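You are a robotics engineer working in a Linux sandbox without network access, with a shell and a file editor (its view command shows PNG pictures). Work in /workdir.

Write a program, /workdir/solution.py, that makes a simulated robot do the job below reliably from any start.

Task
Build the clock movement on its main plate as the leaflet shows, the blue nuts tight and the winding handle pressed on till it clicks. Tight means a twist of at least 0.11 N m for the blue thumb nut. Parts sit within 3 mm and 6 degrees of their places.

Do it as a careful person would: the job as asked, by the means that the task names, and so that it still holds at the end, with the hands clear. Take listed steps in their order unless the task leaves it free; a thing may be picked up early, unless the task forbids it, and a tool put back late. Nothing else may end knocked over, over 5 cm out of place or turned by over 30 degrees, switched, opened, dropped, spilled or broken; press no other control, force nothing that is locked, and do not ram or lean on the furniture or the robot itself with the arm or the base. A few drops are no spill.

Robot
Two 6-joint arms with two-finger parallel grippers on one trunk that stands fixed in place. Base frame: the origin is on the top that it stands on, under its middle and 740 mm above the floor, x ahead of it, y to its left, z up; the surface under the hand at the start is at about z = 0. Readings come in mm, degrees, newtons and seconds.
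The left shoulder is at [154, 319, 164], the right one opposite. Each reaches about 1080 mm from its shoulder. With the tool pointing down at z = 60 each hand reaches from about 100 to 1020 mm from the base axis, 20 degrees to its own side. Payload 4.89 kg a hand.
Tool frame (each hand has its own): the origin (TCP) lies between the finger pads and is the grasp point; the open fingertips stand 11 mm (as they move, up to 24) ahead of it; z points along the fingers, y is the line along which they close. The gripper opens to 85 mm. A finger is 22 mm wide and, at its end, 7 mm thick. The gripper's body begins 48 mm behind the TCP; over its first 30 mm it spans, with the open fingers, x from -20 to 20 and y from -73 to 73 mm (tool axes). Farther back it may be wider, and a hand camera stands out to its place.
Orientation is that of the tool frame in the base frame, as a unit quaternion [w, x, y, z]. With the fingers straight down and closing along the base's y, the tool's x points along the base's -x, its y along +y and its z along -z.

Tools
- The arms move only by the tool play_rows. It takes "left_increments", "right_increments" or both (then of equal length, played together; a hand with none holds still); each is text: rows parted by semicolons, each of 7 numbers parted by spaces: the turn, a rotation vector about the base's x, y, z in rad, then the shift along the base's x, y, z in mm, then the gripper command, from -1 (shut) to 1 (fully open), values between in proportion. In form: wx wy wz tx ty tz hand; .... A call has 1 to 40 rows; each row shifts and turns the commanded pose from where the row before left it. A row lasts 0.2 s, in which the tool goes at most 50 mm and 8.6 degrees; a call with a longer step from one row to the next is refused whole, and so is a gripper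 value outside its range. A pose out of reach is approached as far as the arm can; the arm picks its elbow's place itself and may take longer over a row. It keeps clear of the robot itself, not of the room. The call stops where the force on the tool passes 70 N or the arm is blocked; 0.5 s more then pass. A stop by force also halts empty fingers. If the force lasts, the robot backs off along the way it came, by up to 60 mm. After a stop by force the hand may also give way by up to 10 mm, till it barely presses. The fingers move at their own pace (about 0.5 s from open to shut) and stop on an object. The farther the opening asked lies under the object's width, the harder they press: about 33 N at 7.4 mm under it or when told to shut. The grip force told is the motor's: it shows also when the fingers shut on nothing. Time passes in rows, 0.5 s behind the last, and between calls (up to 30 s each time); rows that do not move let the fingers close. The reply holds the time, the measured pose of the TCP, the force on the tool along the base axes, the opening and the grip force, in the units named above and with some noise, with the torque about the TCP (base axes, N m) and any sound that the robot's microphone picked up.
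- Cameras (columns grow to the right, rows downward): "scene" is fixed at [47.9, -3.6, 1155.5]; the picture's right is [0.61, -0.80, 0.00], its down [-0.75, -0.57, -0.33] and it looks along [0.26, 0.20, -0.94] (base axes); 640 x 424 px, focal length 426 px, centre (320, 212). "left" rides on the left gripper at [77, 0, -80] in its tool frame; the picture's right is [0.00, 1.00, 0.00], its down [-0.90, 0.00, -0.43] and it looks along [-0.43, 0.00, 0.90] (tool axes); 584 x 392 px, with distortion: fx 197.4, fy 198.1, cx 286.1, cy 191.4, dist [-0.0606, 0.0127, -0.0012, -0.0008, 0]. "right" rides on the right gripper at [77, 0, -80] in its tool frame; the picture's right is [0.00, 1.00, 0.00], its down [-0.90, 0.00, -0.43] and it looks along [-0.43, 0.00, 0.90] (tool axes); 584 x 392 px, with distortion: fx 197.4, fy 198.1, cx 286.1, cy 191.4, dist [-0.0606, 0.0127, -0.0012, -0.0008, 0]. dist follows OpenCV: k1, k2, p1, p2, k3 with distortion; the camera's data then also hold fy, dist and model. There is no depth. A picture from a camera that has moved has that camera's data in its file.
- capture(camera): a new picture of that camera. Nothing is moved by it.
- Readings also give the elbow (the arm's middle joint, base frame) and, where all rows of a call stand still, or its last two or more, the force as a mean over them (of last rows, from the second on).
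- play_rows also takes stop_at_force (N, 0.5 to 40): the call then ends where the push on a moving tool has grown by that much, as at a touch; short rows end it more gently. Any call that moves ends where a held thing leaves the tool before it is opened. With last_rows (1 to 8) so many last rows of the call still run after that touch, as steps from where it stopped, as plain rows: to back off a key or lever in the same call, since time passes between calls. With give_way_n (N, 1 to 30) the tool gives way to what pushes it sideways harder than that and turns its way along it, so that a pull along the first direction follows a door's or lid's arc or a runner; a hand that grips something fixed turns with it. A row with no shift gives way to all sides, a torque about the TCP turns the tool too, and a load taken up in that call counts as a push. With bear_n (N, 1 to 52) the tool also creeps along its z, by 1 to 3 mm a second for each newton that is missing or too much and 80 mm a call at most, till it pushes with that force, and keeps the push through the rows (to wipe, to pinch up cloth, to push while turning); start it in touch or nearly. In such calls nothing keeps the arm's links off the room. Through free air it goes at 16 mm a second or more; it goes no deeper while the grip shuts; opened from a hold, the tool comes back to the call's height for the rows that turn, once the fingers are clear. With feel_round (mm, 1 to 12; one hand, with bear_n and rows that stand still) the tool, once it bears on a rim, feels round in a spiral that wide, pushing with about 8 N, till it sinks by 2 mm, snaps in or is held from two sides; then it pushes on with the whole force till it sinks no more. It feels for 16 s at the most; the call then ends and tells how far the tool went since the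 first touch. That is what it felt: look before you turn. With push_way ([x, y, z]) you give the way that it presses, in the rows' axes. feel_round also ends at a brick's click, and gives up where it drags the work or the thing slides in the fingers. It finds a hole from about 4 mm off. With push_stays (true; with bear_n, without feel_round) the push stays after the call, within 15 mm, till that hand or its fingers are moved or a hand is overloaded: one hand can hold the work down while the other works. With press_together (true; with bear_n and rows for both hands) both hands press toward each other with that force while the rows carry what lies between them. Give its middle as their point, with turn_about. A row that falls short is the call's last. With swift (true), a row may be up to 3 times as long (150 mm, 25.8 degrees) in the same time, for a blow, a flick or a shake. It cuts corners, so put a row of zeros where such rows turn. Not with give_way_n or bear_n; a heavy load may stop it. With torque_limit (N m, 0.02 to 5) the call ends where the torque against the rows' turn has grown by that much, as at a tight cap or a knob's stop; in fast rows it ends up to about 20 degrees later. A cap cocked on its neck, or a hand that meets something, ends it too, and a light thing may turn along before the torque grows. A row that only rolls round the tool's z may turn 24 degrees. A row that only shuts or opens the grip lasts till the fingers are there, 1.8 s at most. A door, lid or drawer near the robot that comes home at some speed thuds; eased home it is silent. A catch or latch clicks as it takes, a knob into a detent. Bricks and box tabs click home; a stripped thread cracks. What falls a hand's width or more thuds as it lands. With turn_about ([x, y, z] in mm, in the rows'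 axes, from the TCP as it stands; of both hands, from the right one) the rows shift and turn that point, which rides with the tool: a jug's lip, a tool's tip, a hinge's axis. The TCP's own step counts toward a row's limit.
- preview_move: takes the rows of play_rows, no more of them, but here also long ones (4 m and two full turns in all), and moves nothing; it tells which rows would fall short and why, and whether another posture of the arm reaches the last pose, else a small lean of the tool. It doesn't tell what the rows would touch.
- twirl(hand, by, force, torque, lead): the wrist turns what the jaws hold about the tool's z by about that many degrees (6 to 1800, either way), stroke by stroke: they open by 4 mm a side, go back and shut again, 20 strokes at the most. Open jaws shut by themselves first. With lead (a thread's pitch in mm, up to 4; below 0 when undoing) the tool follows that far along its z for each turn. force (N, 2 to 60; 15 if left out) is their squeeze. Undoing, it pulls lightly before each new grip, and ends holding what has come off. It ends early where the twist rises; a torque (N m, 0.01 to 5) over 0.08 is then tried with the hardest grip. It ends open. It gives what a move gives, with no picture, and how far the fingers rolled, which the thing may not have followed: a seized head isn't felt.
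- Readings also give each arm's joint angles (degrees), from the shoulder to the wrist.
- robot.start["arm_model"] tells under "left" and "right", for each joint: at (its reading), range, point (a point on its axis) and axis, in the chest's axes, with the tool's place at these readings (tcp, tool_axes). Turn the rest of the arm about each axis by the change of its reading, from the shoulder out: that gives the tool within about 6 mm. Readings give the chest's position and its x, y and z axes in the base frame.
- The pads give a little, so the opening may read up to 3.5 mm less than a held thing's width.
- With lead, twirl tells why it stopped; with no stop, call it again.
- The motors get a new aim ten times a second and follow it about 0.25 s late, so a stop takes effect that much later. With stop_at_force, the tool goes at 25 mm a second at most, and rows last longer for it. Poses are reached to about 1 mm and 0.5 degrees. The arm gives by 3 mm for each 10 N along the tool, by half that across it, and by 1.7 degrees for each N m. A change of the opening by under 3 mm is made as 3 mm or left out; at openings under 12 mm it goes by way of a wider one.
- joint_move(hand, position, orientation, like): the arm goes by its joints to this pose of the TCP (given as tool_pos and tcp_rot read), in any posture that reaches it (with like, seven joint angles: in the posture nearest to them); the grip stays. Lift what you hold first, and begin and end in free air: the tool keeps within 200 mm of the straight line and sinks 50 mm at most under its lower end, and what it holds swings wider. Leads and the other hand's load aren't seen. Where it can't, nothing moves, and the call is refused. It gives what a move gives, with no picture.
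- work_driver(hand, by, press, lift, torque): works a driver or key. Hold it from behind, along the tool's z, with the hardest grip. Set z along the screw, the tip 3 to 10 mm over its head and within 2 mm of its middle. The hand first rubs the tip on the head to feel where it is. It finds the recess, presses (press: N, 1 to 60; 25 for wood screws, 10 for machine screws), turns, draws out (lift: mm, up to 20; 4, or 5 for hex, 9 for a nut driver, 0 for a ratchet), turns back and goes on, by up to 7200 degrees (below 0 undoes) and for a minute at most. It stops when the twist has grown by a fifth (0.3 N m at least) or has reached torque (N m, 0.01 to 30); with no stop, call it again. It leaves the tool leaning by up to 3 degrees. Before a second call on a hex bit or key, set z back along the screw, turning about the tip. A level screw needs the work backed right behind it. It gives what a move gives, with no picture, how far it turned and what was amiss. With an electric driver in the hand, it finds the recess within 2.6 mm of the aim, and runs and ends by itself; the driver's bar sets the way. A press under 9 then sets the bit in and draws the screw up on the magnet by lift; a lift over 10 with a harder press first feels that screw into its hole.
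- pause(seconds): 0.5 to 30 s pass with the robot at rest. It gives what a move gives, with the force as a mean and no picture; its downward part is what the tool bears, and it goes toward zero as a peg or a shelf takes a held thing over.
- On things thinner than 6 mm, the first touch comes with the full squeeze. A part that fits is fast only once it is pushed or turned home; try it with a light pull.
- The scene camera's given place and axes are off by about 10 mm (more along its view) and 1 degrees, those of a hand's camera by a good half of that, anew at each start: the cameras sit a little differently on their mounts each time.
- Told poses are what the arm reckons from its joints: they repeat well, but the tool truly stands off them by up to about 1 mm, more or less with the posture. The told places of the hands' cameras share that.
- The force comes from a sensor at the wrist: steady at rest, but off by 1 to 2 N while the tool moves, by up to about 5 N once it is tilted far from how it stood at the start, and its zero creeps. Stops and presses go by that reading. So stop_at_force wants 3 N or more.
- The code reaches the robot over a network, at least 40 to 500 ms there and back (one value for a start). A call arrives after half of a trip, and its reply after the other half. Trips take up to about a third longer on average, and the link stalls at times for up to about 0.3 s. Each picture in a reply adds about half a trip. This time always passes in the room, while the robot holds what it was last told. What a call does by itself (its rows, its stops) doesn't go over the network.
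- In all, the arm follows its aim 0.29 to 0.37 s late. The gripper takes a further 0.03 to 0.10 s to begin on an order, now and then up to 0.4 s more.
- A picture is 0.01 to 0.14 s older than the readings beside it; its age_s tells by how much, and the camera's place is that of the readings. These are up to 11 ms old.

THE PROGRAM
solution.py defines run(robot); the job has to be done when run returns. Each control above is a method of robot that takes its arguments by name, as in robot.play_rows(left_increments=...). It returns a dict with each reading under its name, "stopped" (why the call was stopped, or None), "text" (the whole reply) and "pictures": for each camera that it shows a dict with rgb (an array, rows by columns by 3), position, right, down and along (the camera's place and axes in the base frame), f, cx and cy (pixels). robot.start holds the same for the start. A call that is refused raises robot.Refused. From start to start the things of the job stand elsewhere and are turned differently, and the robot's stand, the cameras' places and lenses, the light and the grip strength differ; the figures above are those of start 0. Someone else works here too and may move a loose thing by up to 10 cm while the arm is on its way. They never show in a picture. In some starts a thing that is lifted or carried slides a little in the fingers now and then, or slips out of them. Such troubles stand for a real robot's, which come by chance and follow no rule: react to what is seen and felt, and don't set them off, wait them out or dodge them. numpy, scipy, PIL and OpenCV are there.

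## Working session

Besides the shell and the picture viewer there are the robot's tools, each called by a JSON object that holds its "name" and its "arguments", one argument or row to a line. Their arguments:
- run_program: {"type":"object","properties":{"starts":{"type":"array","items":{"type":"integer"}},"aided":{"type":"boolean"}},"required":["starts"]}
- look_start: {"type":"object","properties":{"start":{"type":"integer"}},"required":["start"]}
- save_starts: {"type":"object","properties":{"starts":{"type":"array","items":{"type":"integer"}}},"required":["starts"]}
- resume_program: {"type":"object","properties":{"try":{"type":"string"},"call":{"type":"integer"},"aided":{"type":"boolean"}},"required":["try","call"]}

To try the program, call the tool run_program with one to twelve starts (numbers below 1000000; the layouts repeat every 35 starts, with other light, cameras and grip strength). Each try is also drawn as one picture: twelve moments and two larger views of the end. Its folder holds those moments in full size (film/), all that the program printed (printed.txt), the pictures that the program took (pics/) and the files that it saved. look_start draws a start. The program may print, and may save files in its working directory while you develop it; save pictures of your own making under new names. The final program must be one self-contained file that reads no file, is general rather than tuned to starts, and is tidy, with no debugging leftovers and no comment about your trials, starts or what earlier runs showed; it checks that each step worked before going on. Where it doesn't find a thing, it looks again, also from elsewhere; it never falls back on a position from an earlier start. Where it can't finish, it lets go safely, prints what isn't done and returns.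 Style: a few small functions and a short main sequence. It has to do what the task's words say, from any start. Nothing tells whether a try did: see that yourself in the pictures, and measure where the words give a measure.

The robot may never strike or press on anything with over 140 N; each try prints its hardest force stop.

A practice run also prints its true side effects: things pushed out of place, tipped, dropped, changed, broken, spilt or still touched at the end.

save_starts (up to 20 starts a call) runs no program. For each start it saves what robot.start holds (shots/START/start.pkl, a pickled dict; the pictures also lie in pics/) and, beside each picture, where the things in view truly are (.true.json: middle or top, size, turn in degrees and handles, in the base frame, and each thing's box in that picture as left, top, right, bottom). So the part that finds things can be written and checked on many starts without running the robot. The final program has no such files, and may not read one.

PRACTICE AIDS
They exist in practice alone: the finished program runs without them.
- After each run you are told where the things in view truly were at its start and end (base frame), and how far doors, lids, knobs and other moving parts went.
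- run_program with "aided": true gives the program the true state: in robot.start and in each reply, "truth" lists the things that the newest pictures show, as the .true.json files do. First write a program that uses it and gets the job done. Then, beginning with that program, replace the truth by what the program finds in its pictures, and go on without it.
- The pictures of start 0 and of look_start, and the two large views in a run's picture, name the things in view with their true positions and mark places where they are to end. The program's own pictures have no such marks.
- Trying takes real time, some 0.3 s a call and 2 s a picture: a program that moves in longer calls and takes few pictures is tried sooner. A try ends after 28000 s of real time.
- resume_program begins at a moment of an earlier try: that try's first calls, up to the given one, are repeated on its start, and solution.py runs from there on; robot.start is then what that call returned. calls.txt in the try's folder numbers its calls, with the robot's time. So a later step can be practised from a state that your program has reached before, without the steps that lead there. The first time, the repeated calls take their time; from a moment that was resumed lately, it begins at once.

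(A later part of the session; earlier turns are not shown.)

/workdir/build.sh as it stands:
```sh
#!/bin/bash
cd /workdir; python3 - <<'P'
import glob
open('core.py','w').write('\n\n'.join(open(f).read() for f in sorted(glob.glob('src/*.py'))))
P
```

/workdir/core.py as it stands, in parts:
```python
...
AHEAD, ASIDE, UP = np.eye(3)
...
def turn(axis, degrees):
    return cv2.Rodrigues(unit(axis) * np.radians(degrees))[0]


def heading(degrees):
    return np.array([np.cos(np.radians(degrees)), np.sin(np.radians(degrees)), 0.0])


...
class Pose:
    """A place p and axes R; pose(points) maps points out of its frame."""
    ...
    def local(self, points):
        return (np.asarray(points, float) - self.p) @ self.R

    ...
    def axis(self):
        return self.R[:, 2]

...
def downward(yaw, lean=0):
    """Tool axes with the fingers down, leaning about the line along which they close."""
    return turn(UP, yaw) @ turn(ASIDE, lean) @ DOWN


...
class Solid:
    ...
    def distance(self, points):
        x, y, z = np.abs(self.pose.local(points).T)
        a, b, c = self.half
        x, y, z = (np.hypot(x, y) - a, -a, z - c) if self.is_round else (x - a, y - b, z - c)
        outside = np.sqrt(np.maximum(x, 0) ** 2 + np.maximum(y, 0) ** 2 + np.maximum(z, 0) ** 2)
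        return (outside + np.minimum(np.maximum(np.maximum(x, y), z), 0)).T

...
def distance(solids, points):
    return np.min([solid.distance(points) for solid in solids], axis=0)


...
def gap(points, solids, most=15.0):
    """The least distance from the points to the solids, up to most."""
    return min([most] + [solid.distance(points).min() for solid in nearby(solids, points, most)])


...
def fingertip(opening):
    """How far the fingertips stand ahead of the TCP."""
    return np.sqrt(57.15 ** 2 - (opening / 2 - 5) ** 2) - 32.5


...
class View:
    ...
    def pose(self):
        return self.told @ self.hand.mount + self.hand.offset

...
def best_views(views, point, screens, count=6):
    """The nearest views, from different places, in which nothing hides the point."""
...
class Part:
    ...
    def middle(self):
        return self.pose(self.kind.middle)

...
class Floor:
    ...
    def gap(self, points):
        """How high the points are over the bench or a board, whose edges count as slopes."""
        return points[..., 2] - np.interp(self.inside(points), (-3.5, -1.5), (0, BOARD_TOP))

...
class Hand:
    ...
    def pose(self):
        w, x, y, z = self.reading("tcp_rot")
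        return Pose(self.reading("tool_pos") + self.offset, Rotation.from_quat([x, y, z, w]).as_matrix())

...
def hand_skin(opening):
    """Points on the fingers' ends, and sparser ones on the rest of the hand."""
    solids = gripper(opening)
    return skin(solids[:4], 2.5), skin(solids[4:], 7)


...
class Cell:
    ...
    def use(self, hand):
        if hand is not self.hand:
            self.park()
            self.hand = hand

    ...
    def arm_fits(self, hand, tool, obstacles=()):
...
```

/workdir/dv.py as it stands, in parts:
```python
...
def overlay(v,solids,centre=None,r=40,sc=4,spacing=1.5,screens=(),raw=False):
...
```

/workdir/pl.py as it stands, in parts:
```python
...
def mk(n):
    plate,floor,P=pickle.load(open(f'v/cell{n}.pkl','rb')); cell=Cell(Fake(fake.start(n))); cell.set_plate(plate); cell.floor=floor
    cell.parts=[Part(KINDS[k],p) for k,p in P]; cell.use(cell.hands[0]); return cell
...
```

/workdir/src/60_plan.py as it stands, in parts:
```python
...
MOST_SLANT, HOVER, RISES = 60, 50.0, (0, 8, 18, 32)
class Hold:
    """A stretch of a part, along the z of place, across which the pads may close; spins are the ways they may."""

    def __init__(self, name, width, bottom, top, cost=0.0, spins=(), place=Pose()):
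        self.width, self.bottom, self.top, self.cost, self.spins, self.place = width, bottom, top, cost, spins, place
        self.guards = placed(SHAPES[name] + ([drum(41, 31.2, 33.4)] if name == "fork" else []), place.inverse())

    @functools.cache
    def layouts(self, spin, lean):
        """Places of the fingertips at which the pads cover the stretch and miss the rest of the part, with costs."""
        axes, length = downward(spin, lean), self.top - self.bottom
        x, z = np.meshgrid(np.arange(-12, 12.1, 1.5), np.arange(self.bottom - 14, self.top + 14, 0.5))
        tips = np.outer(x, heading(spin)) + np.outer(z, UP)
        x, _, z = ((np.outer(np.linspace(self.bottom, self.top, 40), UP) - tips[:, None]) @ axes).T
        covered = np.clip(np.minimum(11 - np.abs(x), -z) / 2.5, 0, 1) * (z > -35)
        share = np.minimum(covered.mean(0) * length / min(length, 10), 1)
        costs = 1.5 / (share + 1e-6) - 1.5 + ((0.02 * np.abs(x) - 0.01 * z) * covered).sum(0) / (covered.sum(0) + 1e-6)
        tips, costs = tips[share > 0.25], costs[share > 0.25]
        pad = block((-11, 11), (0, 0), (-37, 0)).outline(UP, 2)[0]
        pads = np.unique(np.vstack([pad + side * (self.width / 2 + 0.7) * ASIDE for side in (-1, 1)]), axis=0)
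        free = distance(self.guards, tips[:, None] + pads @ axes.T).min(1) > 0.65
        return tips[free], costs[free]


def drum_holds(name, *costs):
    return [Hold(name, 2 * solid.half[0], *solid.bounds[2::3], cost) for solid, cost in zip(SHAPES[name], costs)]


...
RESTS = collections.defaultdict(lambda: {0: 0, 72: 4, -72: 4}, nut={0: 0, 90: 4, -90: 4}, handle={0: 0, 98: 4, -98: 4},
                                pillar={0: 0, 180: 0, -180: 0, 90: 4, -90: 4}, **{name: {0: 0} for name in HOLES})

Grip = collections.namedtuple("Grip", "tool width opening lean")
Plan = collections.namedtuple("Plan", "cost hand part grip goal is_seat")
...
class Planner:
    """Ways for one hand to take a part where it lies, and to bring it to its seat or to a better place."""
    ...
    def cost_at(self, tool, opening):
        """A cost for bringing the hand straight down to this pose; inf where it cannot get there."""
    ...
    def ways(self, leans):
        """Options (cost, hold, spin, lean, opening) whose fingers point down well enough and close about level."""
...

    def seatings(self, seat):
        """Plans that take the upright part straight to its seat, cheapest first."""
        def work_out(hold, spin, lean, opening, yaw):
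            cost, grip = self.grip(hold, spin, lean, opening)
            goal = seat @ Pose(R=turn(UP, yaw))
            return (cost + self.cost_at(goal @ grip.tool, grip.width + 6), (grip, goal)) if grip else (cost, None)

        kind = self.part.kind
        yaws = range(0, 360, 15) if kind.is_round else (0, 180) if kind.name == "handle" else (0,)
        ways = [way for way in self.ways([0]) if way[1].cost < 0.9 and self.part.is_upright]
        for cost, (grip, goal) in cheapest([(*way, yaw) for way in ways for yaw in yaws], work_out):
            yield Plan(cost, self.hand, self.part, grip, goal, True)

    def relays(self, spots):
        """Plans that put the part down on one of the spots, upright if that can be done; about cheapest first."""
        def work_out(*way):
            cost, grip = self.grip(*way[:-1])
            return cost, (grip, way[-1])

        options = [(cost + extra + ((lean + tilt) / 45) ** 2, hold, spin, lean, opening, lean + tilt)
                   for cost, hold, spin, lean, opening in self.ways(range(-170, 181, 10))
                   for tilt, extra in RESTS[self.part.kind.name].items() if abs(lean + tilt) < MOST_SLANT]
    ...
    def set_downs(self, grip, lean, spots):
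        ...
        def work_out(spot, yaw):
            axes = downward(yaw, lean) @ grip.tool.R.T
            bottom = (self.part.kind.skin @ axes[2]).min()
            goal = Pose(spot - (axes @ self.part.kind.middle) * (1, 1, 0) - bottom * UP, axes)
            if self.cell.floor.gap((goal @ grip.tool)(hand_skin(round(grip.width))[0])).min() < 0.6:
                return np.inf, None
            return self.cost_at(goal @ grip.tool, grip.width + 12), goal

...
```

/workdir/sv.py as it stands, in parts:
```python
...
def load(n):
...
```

```bash
cd /workdir && python3 - <<'P'
s=open('src/60_plan.py').read()
old=s[s.index("    @functools.cache\n    def grip(self"):s.index("    def seatings(")]
new='''    @functools.cache
    def grip(self, hold, spin, lean, opening, tilt=0):
        """The cost of the best grip of this sort from which the part can be put down at that tilt, and the grip."""
        tips, costs = hold.layouts(spin if hold.spins else 0, lean)
        tips, axes = tips if hold.spins else tips @ turn(UP, spin).T, downward(spin, lean)
        corners = [(x, side * y, z) for x in (-11, 0, 11) for side in (-1, 1)
                   for y, z in ((hold.width / 2, 0), (opening / 2 + 7, 0), (opening / 2 + 14, -5))]
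        ends, up = hold.place(tips[:, None] + corners @ axes.T), hold.place.R @ turn(heading(spin + 90), -tilt) @ UP
        high = self.cell.floor.gap(self.part.pose(ends)).min(1, initial=99) > 0.7
        high &= (ends @ up).min(1, initial=99) > (self.part.kind.skin @ up).min() + 0.6 - 5 * self.part.kind.is_flat
        if not high.any():
            return np.inf, None
        best = np.where(high, costs, np.inf).argmin()
        tool = hold.place @ Pose(tips[best] - fingertip(hold.width) * axes[:, 2], axes)
        fingers, rest = ((self.part.pose @ tool)(points) for points in hand_skin(round(opening)))
        if gap(np.vstack([rest] + [fingers + rise * UP for rise in range(0, 40, 5)]), self.own, 1) < 0.3:
            return np.inf, None
        return costs[best] + self.cost_at(self.part.pose @ tool, opening), Grip(tool, hold.width, opening)

'''
s=s.replace(old,new)
s=s.replace('"tool width opening lean"','"tool width opening"')
s=s.replace('''        def work_out(*way):
            cost, grip = self.grip(*way[:-1])
            return cost, (grip, way[-1])

        options = [(cost + extra + ((lean + tilt) / 45) ** 2, hold, spin, lean, opening, lean + tilt)
''','''        def work_out(hold, spin, lean, opening, tilt):
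            cost, grip = self.grip(hold, spin, lean, opening, tilt)
            return cost, (grip, lean + tilt)

        options = [(cost + extra + ((lean + tilt) / 45) ** 2, hold, spin, lean, opening, tilt)
''')
s=s.replace('''            if self.cell.floor.gap((goal @ grip.tool)(hand_skin(round(grip.width))[0])).min() < 0.6:
                return np.inf, None
''','')
open('src/60_plan.py','w').write(s)
P
./build.sh; cat > pd.py <<'P'
"""why no plan: pd.py n kind x y"""
from pl import *
import matplotlib; matplotlib.use('Agg')
P
cat > pd.py <<'P'
"""why no plan: pd.py n,kind,x,y ... ; draws the neighbourhood"""
from pl import *
ims=[]
for a in sys.argv[1:]:
    n,k,x,y=a.split(','); cell=mk(int(n)); part=min((p for p in cell.parts if p.kind.name==k),key=lambda p:np.hypot(p.middle[0]-int(x),p.middle[1]-int(y)))
    print(a,part.middle.round(),part.pose.axis.round(2),'bottom %.1f'%part.bottom,[(p.kind.name,round(float(distance(p.solids,part.middle)))) for p in cell.parts if p is not part and distance(p.solids,part.middle)<70])
    for h in cell.hands:
        P=Planner(cell,h,part); res=[]; C=collections.Counter()
        for cost,hold,spin,lean,op in P.ways(range(-170,181,10)):
            for tilt,extra in RESTS[k].items():
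                if abs(lean+tilt)<MOST_SLANT:
                    c,g=P.grip(hold,spin,lean,op,tilt)
                    if g is None: C['floor/own']+=1; continue
                    T=part.pose@g.tool
                    if c==np.inf:
                        f,r=(T(p) for p in hand_skin(round(op)))
                        C['arm' if not cell.arm_fits(h,T,P.obstacles) else 'low' if r[:,2].min()<13 else 'furn' if gap(np.vstack([f,r]),cell.furniture+cell.body,23)<8.6 else 'rest' if gap(r,P.obstacles,19)<4.6 else 'fingers']+=1
                    else: res.append((round(c+cost+extra+((lean+tilt)/45)**2,1),hold.width,round(spin),lean,op,tilt,round(180-T.tilt)))
        print('  ',h.side,dict(C),len(res),[tuple(map(float,r)) for r in sorted(res)[:3]])
    d=load(int(n)); v=best_views(d.views,part.middle,cell.main_plate[1:3],1)[0]; r=int(70*197/v.pose.local(part.middle)[2])
    ims.append(cv2.resize(overlay(v,part.solids,part.middle,r,3,2),(360,360),interpolation=cv2.INTER_AREA))
ims+=[0*ims[0]]*(-len(ims)%4)
cv2.imwrite('v/m.png',np.vstack([np.hstack(ims[i:i+4]) for i in range(0,len(ims),4)]))
P
export OMP_NUM_THREADS=1 OPENBLAS_NUM_THREADS=1; time python3 pd.py 0,pillar,374,107 0,pillar,522,-36 0,nut,156,163 8,handle,387,-33 8,escape,204,101 8,nut,383,-100
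```

```text
0,pillar,374,107 [374. 107.  10.] [-0.98 -0.    0.19] bottom 0.4 [('nut', 40)]
   left {'arm': 88, 'rest': 42, 'low': 48} 2 [(9.1, 11.7, 356.0, 120.0, 21.7, -90.0, 43.0), (10.3, 11.7, 356.0, 120.0, 17.7, -90.0, 43.0)]
   right {'arm': 84, 'rest': 44, 'low': 48} 4 [(9.4, 11.7, 356.0, 120.0, 21.7, -90.0, 43.0), (10.7, 11.7, 356.0, 120.0, 17.7, -90.0, 43.0), (12.3, 11.7, 206.0, -120.0, 21.7, 90.0, 43.0)]
0,pillar,522,-36 [522. -36.  15.] [ 0.92 -0.    0.39] bottom 0.8 []
   left {'arm': 92, 'furn': 54, 'floor/own': 8, 'low': 12} 2 [(5.9, 11.7, 357.0, -70.0, 21.7, 90.0, 3.0), (7.1, 11.7, 357.0, -70.0, 17.7, 90.0, 3.0)]
   right {'arm': 80, 'furn': 56, 'floor/own': 8, 'low': 20} 4 [(5.9, 11.7, 357.0, -70.0, 21.7, 90.0, 3.0), (7.1, 11.7, 357.0, -70.0, 17.7, 90.0, 3.0), (9.5, 11.7, 177.0, 120.0, 21.7, -90.0, 53.0)]
0,nut,156,163 [156. 163.   6.] [ 0. -0.  1.] bottom -0.1 []
   left {'low': 318, 'arm': 258, 'floor/own': 192} 0 []
   right {'low': 470, 'floor/own': 192, 'arm': 106} 0 []
8,handle,387,-33 [387. -33.  10.] [-0.84 -0.27 -0.46] bottom -0.2 [('nut', 59)]
   left {'arm': 10, 'floor/own': 30} 0 []
   right {'arm': 10, 'floor/own': 30} 0 []
8,escape,204,101 [204. 101.  11.] [-0.56 -0.78  0.28] bottom -0.0 [('balance', 44)]
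   left {'low': 205, 'floor/own': 222, 'arm': 32, 'rest': 103, 'fingers': 2} 12 [(7.4, 11.6, 242.0, -70.0, 21.6, 72.0, 15.0), (8.1, 11.6, 242.0, -60.0, 21.6, 72.0, 19.0), (8.6, 11.6, 242.0, -70.0, 17.6, 72.0, 15.0)]
   right {'low': 149, 'floor/own': 222, 'arm': 135, 'rest': 59, 'fingers': 2} 9 [(10.5, 11.7, 242.0, -100.0, 17.7, 72.0, 30.0), (10.7, 11.6, 392.0, 100.0, 21.6, -72.0, 30.0), (11.1, 11.6, 242.0, -100.0, 21.6, 72.0, 30.0)]
8,nut,383,-100 [ 383. -100.    9.] [1.   0.04 0.04] bottom 0.5 [('pillar', 37), ('handle', 46)]
   left {'floor/own': 84, 'arm': 24, 'low': 44, 'rest': 5} 11 [(7.1, 17.5, 176.0, 80.0, 27.5, -90.0, 17.0), (7.3, 17.5, 26.0, -80.0, 27.5, 90.0, 17.0), (7.7, 17.5, 176.0, 90.0, 27.5, -90.0, 15.0)]
   right {'floor/own': 84, 'arm': 27, 'low': 41, 'rest': 5} 11 [(7.1, 17.5, 176.0, 80.0, 27.5, -90.0, 17.0), (7.3, 17.5, 26.0, -80.0, 27.5, 90.0, 17.0), (7.9, 17.5, 176.0, 90.0, 27.5, -90.0, 15.0)]
real	0m15.860s
user	0m15.638s
sys	0m0.192s
```

View /workdir/v/m.png

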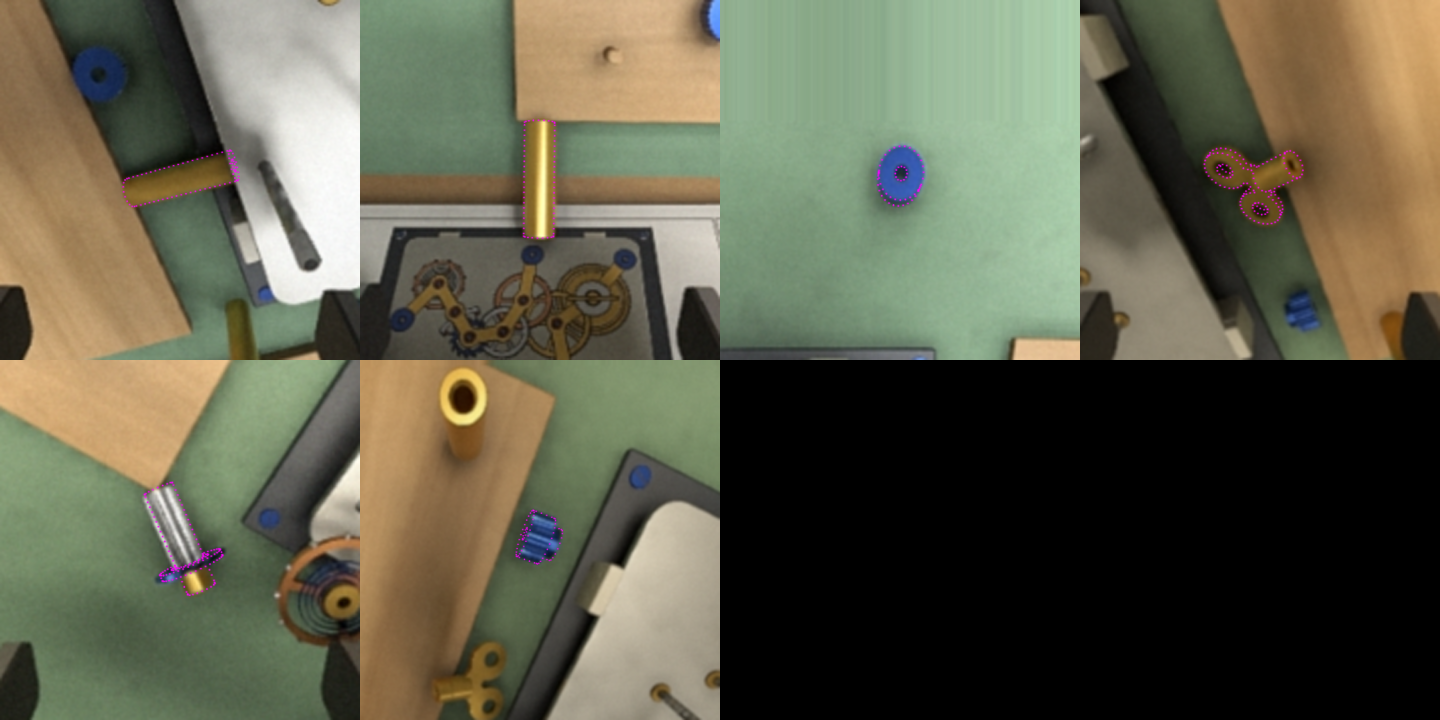

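```bash
cd /workdir; wc -l src/*; cat src/10_base.py src/20_solids.py src/30_kit.py
```

```text
   89 src/10_base.py
  130 src/20_solids.py
   72 src/30_kit.py
  254 src/35_vision.py
  292 src/37_search.py
  171 src/40_arm.py
  111 src/50_cell.py
  109 src/55_survey.py
  188 src/60_plan.py
  205 src/70_build.py
    9 src/90_main.py
 1630 total
import collections
import functools
import heapq
import itertools

import cv2
import numpy as np
from scipy import ndimage
from scipy.spatial.transform import Rotation

AHEAD, ASIDE, UP = np.eye(3)
DOWN = np.diag([-1.0, 1.0, -1.0])


class Trouble(Exception):
    """A step did not work out."""


def unit(v):
    v = np.asarray(v, float)
    return v / np.maximum(np.linalg.norm(v, axis=-1, keepdims=True), 1e-9)


def turn(axis, degrees):
    return cv2.Rodrigues(unit(axis) * np.radians(degrees))[0]


def heading(degrees):
    return np.array([np.cos(np.radians(degrees)), np.sin(np.radians(degrees)), 0.0])


def angle(a, b):
    return np.degrees(np.arccos(np.clip(unit(a) @ unit(b), -1, 1)))


def swing(a, b):
    """The shortest turn that takes direction a to direction b."""
    axis = np.cross(a, b)
    return turn(axis if np.linalg.norm(axis) > 1e-9 else (1, 0, 0), angle(a, b))


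def frame(z, x):
    """Axes with the given z, and their x as near to the given one as may be."""
    z = unit(z)
    x = unit(x - z * (z @ x))
    return np.array([x, np.cross(z, x), z]).T


class Pose:
    """A place p and axes R; pose(points) maps points out of its frame."""

    def __init__(self, p=(0, 0, 0), R=np.eye(3)):
        self.p, self.R = np.array(p, float), np.array(R, float)

    def __call__(self, points):
        return np.asarray(points, float) @ self.R.T + self.p

    def __matmul__(self, other):
        return Pose(self(other.p), self.R @ other.R)

    def __add__(self, shift):
        return Pose(self.p + shift, self.R)

    def inverse(self):
        return Pose(-self.p @ self.R, self.R.T)

    def local(self, points):
        return (np.asarray(points, float) - self.p) @ self.R

    def nudged(self, step):
        """Shifted by step[:3] and turned about its own origin by the rotation vector step[3:]."""
        return Pose(self.p + step[:3], cv2.Rodrigues(np.array(step[3:], float))[0] @ self.R)

    def step_to(self, other):
        return np.r_[other.p - self.p, Rotation.from_matrix(other.R @ self.R.T).as_rotvec()]

    @property
    def axis(self):
        return self.R[:, 2]

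    @property
    def tilt(self):
        return angle(self.axis, UP)


@functools.cache
def downward(yaw, lean=0):
    """Tool axes with the fingers down, leaning about the line along which they close."""
    return turn(UP, yaw) @ turn(ASIDE, lean) @ DOWN
# ---------------------------------------------------------------- solid shapes


class Solid:
    """A box, or an upright cylinder with an optional bore; half holds its half sizes."""

    def __init__(self, pose, half, colour, is_round=False, bore=0.0):
        self.pose, self.half, self.colour = pose, np.array(half, float), colour
        self.is_round, self.bore = is_round, bore

    def moved(self, pose):
        return Solid(pose @ self.pose, self.half, self.colour, self.is_round, self.bore)

    def bounds(self):
        reach = np.abs(self.pose.R) @ self.half
        return np.r_[self.pose.p - reach, self.pose.p + reach]

    def distance(self, points):
        x, y, z = np.abs(self.pose.local(points).T)
        a, b, c = self.half
        x, y, z = (np.hypot(x, y) - a, -a, z - c) if self.is_round else (x - a, y - b, z - c)
        outside = np.sqrt(np.maximum(x, 0) ** 2 + np.maximum(y, 0) ** 2 + np.maximum(z, 0) ** 2)
        return (outside + np.minimum(np.maximum(np.maximum(x, y), z), 0)).T

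    def entry(self, eye, rays, grow=0.0):
        """How many ray lengths from the eye each ray enters the solid; inf where it misses."""
        o, d, half = self.pose.local(eye), np.ascontiguousarray((rays @ self.pose.R).T) + 1e-9, self.half + grow
        near, far = 0.0, np.inf
        for k in (2,) if self.is_round else range(3):
            middle, chord = -o[k] / d[k], np.abs(half[k] / d[k])
            near, far = np.maximum(near, middle - chord), np.minimum(far, middle + chord)
        if self.is_round:
            square = d[0] ** 2 + d[1] ** 2
            middle = -(d[0] * o[0] + d[1] * o[1]) / square
            miss = o[:2] @ o[:2] - middle ** 2 * square
            chord = np.sqrt(np.maximum(half[0] ** 2 - miss, 0) / square)
            near, far = np.maximum(near, middle - chord), np.minimum(far, middle + chord)
            if self.bore:
                chord = np.sqrt(np.maximum((self.bore - grow) ** 2 - miss, 0) / square)
                near = np.where(np.abs(near - middle) < chord, middle + chord, near)
        return np.where((near < far) & (near > 0), near, np.inf).T

    def outline(self, eye, spacing):
        """Points on the edges, and on the flanks as seen from the eye, with their tangents."""
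        points, tangents = [], []
        if self.is_round:
            for radius, end in itertools.product({self.half[0], self.bore} - {0}, (-1, 1)):
                a = np.linspace(0, 2 * np.pi, max(12, int(6.3 * radius / spacing)), endpoint=False)
                points.append(np.c_[radius * np.cos(a), radius * np.sin(a), 0 * a + end * self.half[2]])
                tangents.append(np.c_[-np.sin(a), np.cos(a), 0 * a])
            x, y, _ = self.pose.local(eye)
            spread = np.degrees(np.arccos(min(1, self.half[0] / max(np.hypot(x, y), 1e-6))))
            lines = [(self.half[0] * heading(np.degrees(np.arctan2(y, x)) + s * spread), 2) for s in (-1, 1)]
        else:
            lines = [(self.half * np.roll([0, a, b], k), k) for k in range(3) for a in (-1, 1) for b in (-1, 1)]
        for middle, k in lines:
            count = int(2 * self.half[k] / spacing)
            along = ((np.arange(count) + 0.5) / max(count, 1) * 2 - 1) * self.half[k]
            points.append(middle + np.outer(along, np.eye(3)[k]))
            tangents.append(np.tile(np.eye(3)[k], (count, 1)))
        return self.pose(np.vstack(points)), np.vstack(tangents) @ self.pose.R.T

    def skin(self, spacing):
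        """Points all over the surface."""
        counts = [int(np.ceil(2 * h / spacing)) + 1 for h in self.half]
        grid = np.stack(np.meshgrid(*[np.linspace(-1, 1, n) for n in counts]), -1).reshape(-1, 3)
        grid = grid[np.abs(grid).max(1) == 1]
        if self.is_round:
            grid[:, :2] = unit(grid[:, :2]) * np.abs(grid[:, :2]).max(1, keepdims=True)
        return self.pose(grid * self.half)


def drum(diameter, bottom, top, colour=None, bore=0.0, at=(0, 0)):
    half = (diameter / 2, diameter / 2, (top - bottom) / 2)
    return Solid(Pose((*at, (top + bottom) / 2)), half, colour, True, bore / 2)


def block(x, y, z, colour=None):
    spans = np.sort([x, y, z], axis=1)
    return Solid(Pose(spans.mean(1)), (spans[:, 1] - spans[:, 0]) / 2, colour)


def bar(a, b, width, depth, colour=None, normal=UP):
    a, b = np.array(a, float), np.array(b, float)
    axes = np.c_[unit(b - a), np.cross(normal, unit(b - a)), normal]
    return Solid(Pose((a + b) / 2, axes), (np.linalg.norm(b - a) / 2, width / 2, depth / 2), colour)


def placed(solids, pose):
    return [solid.moved(pose) for solid in solids]


def distance(solids, points):
    return np.min([solid.distance(points) for solid in solids], axis=0)


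def nearby(solids, points, reach):
    """The solids that may be within reach of one of the points."""
    bounds = np.reshape([solid.bounds for solid in solids], (-1, 6))
    close = (bounds[:, :3] < points.max(0) + reach) & (bounds[:, 3:] > points.min(0) - reach)
    return list(itertools.compress(solids, close.all(1)))


def gap(points, solids, most=15.0):
    """The least distance from the points to the solids, up to most."""
    return min([most] + [solid.distance(points).min() for solid in nearby(solids, points, most)])


def skin(solids, spacing):
    return np.vstack([solid.skin(spacing) for solid in solids])


def fingertip(opening):
    """How far the fingertips stand ahead of the TCP."""
    return np.sqrt(57.15 ** 2 - (opening / 2 - 5) ** 2) - 32.5


def gripper(opening):
    """The hand in its tool frame, pads first."""
    tip, pad = fingertip(opening), opening / 2
    across = np.array([1.0, 0, 0])
    solids = [block((-11, 11), (s * pad, s * (pad + 7)), (tip - 37, tip)) for s in (-1, 1)]
    for s in (-1, 1):
        solids += [block((-10, 10), (s * (pad + 6), s * (pad + 14)), (tip - 42, tip - 5)),
                   block((-15, 15), (s * pad, s * (pad + 33)), (tip - 57, tip - 40)),
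                   bar((0, s * (pad + 26), tip - 45), (0, s * (62 + pad / 5), -70 - pad * 0.6), 16, 36, normal=across),
                   bar((0, s * (pad + 8), tip - 42), (0, s * 13, -80), 14, 40, normal=across)]
    return solids + [block((-20, 20), (-42, 42), (-103, -48)), drum(77, -150, -101),
                     block((-58, -30), (-18, 18), (-126, -85)), block((40, 100), (-17, 17), (-122, -82))]
# ---------------------------------------------------------------- the kit, in mm

BRASS, COPPER, STEEL, BLUE, WOOD, MAT = range(6)
MIRROR, NOTHING = -1, -2  # polished shafts look like steel, or like what is round them

# Places on the main plate: x to the right and y away, as in the leaflet's view from above.
ARBORS = {"barrel": (-58.0, -8.0), "centre": (-29.8, 11.8), "third": (-4.1, -6.2), "fourth": (9.9, 18.1),
          "escape": (34.3, 22.4), "fork": (47.5, 3.6), "balance": (63.6, -19.3)}
STUDS = [(-86.0, -41.0), (-36.0, 50.0), (-10.0, -45.0), (87.0, 10.0)]
BOARD_TOP, PLATE_TOP, COLLAR_TOP, ARBOR_TOP, STUD_TOP, BARREL_ARBOR_TOP = 8.0, 26.0, 27.0, 76.0, 84.0, 91.0
PLATE = ([block((-112, 112), (-71, 71), (0, 6), STEEL),
          block((-98, 98), (-51, 51), (23, PLATE_TOP), STEEL), block((-88, 88), (-61, 61), (23, PLATE_TOP), STEEL)]
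         + [drum(20, 23, PLATE_TOP, STEEL, at=(x, y)) for x in (-88, 88) for y in (-51, 51)]
         + [block((x - 9, x + 9), (y * 61.5, y * 67), (6, 28), STEEL) for x in (-62, 62) for y in (-1, 1)]
         + [drum(7.4, 6, 7.3, BLUE, at=(x, y)) for x in (-104, 104) for y in (-64, 64)]
         + [drum(8.2, PLATE_TOP, COLLAR_TOP, BRASS, at=at) for at in ARBORS.values()]
         + [drum(3.5, COLLAR_TOP, BARREL_ARBOR_TOP if name == "barrel" else ARBOR_TOP, STEEL, at=at)
            for name, at in ARBORS.items()]
         + [drum(4.8, PLATE_TOP, STUD_TOP, STEEL, at=at) for at in STUDS])


def hub(bottom, top=42, colour=BRASS, diameter=11.7):
    return drum(diameter, bottom, top, colour, bore=3.8)


def wheel(colour, outside, inside, level):
    return [hub(level + 2.4), drum(outside, level, level + 2.4, colour, bore=inside), drum(11.6, 0, level, MIRROR)]


def ring(x):
    return Solid(Pose((x, 0, 26.4), turn((1, 0, 0), 90)), (8.7, 8.7, 1.5), BRASS, True, 3.3)


def bridge(holes):
    ends = [np.array([*hole, 2.0]) for hole in holes]
    return ([drum(18, 0, 4, BRASS, 5.3, hole) if hole in STUDS else drum(15, 0, 4, BRASS, 4.2, hole) for hole in holes]
            + [bar(a + 4 * unit(b - a), b - 4 * unit(b - a), 10, 4, BRASS) for a, b in zip(ends, ends[1:])])


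HOLES = {"barrel bridge": [STUDS[0], ARBORS["barrel"], ARBORS["centre"], STUDS[1]],
         "train bridge": [STUDS[2], *list(ARBORS.values())[2:], STUDS[3]]}
SHAPES = {
    "barrel": [hub(17.7, colour=MIRROR), drum(50.3, 4, 17.7, BRASS), drum(57, 1, 4, BRASS)],
    "centre": wheel(BRASS, 50, 42, 20.4),
    "third": wheel(COPPER, 44.5, 35.5, 24),
    "fourth": wheel(STEEL, 37, 29.2, 27.7),
    "escape": wheel(BLUE, 25.5, 15.5, 30.6),
    "fork": [hub(33.4), drum(8.8, 0, 31.2, MIRROR), bar((0, 0, 32.3), (-18.5, 0, 32.3), 3.3, 2.2, STEEL)]
            + [bar((-17, y / 4, 32.3), (-21, y, 32.3), 1.7, 2.2, STEEL) for y in (-2.6, 2.6)]
            + [bar((2, 0, 32.3), (8, y, 32.3), 3.5, 2.2, STEEL) for y in (-15.6, 15.6)]
            + [block((9, 11.7), (y - 1.2, y + 1.2), (31.2, 33.4), COPPER) for y in (-13, 13)],
    "balance": [hub(38), drum(40, 35.2, 38, COPPER, bore=34.5), drum(8.8, 0, 35.2, MIRROR),
                drum(30, 38, 38.4, STEEL, bore=13)],
    "pillar": [drum(11.7, 0, 44, BRASS, bore=4.8)],
    "nut": [drum(17.5, 4.3, 13, BLUE, bore=4.6), drum(12, 0, 4.3, BLUE)],
    "ratchet": [hub(3, 11, STEEL, 12.7), drum(28.7, 0, 3, STEEL, bore=3.8)],
    "handle": [drum(10.3, 0, 15.7, BRASS), block((-7, 7), (-1.5, 1.5), (15.7, 22), BRASS), ring(-10.8), ring(10.8)],
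    **{name: bridge(holes) for name, holes in HOLES.items()}}


def seat_at(place, height, yaw=0):
    return Pose((*place, height), turn(UP, yaw))


# The leaflet's steps: each part, its seat on the plate, and the height at which it meets its pin.
STEPS = ([("barrel", seat_at(ARBORS["barrel"], 28), BARREL_ARBOR_TOP)]
         + [(name, seat_at(ARBORS[name], 28, 125 if name == "fork" else 0), ARBOR_TOP) for name in list(ARBORS)[1:]]
         + [("pillar", seat_at(stud, PLATE_TOP), STUD_TOP) for stud in STUDS]
         + [("barrel bridge", seat_at((0, 0), 70), BARREL_ARBOR_TOP), ("train bridge", seat_at((0, 0), 70), STUD_TOP)]
         + [("nut", seat_at(stud, 74), STUD_TOP) for stud in STUDS]
         + [("ratchet", seat_at(ARBORS["barrel"], 74), BARREL_ARBOR_TOP),
            ("handle", seat_at(ARBORS["barrel"], 85), BARREL_ARBOR_TOP)])
```

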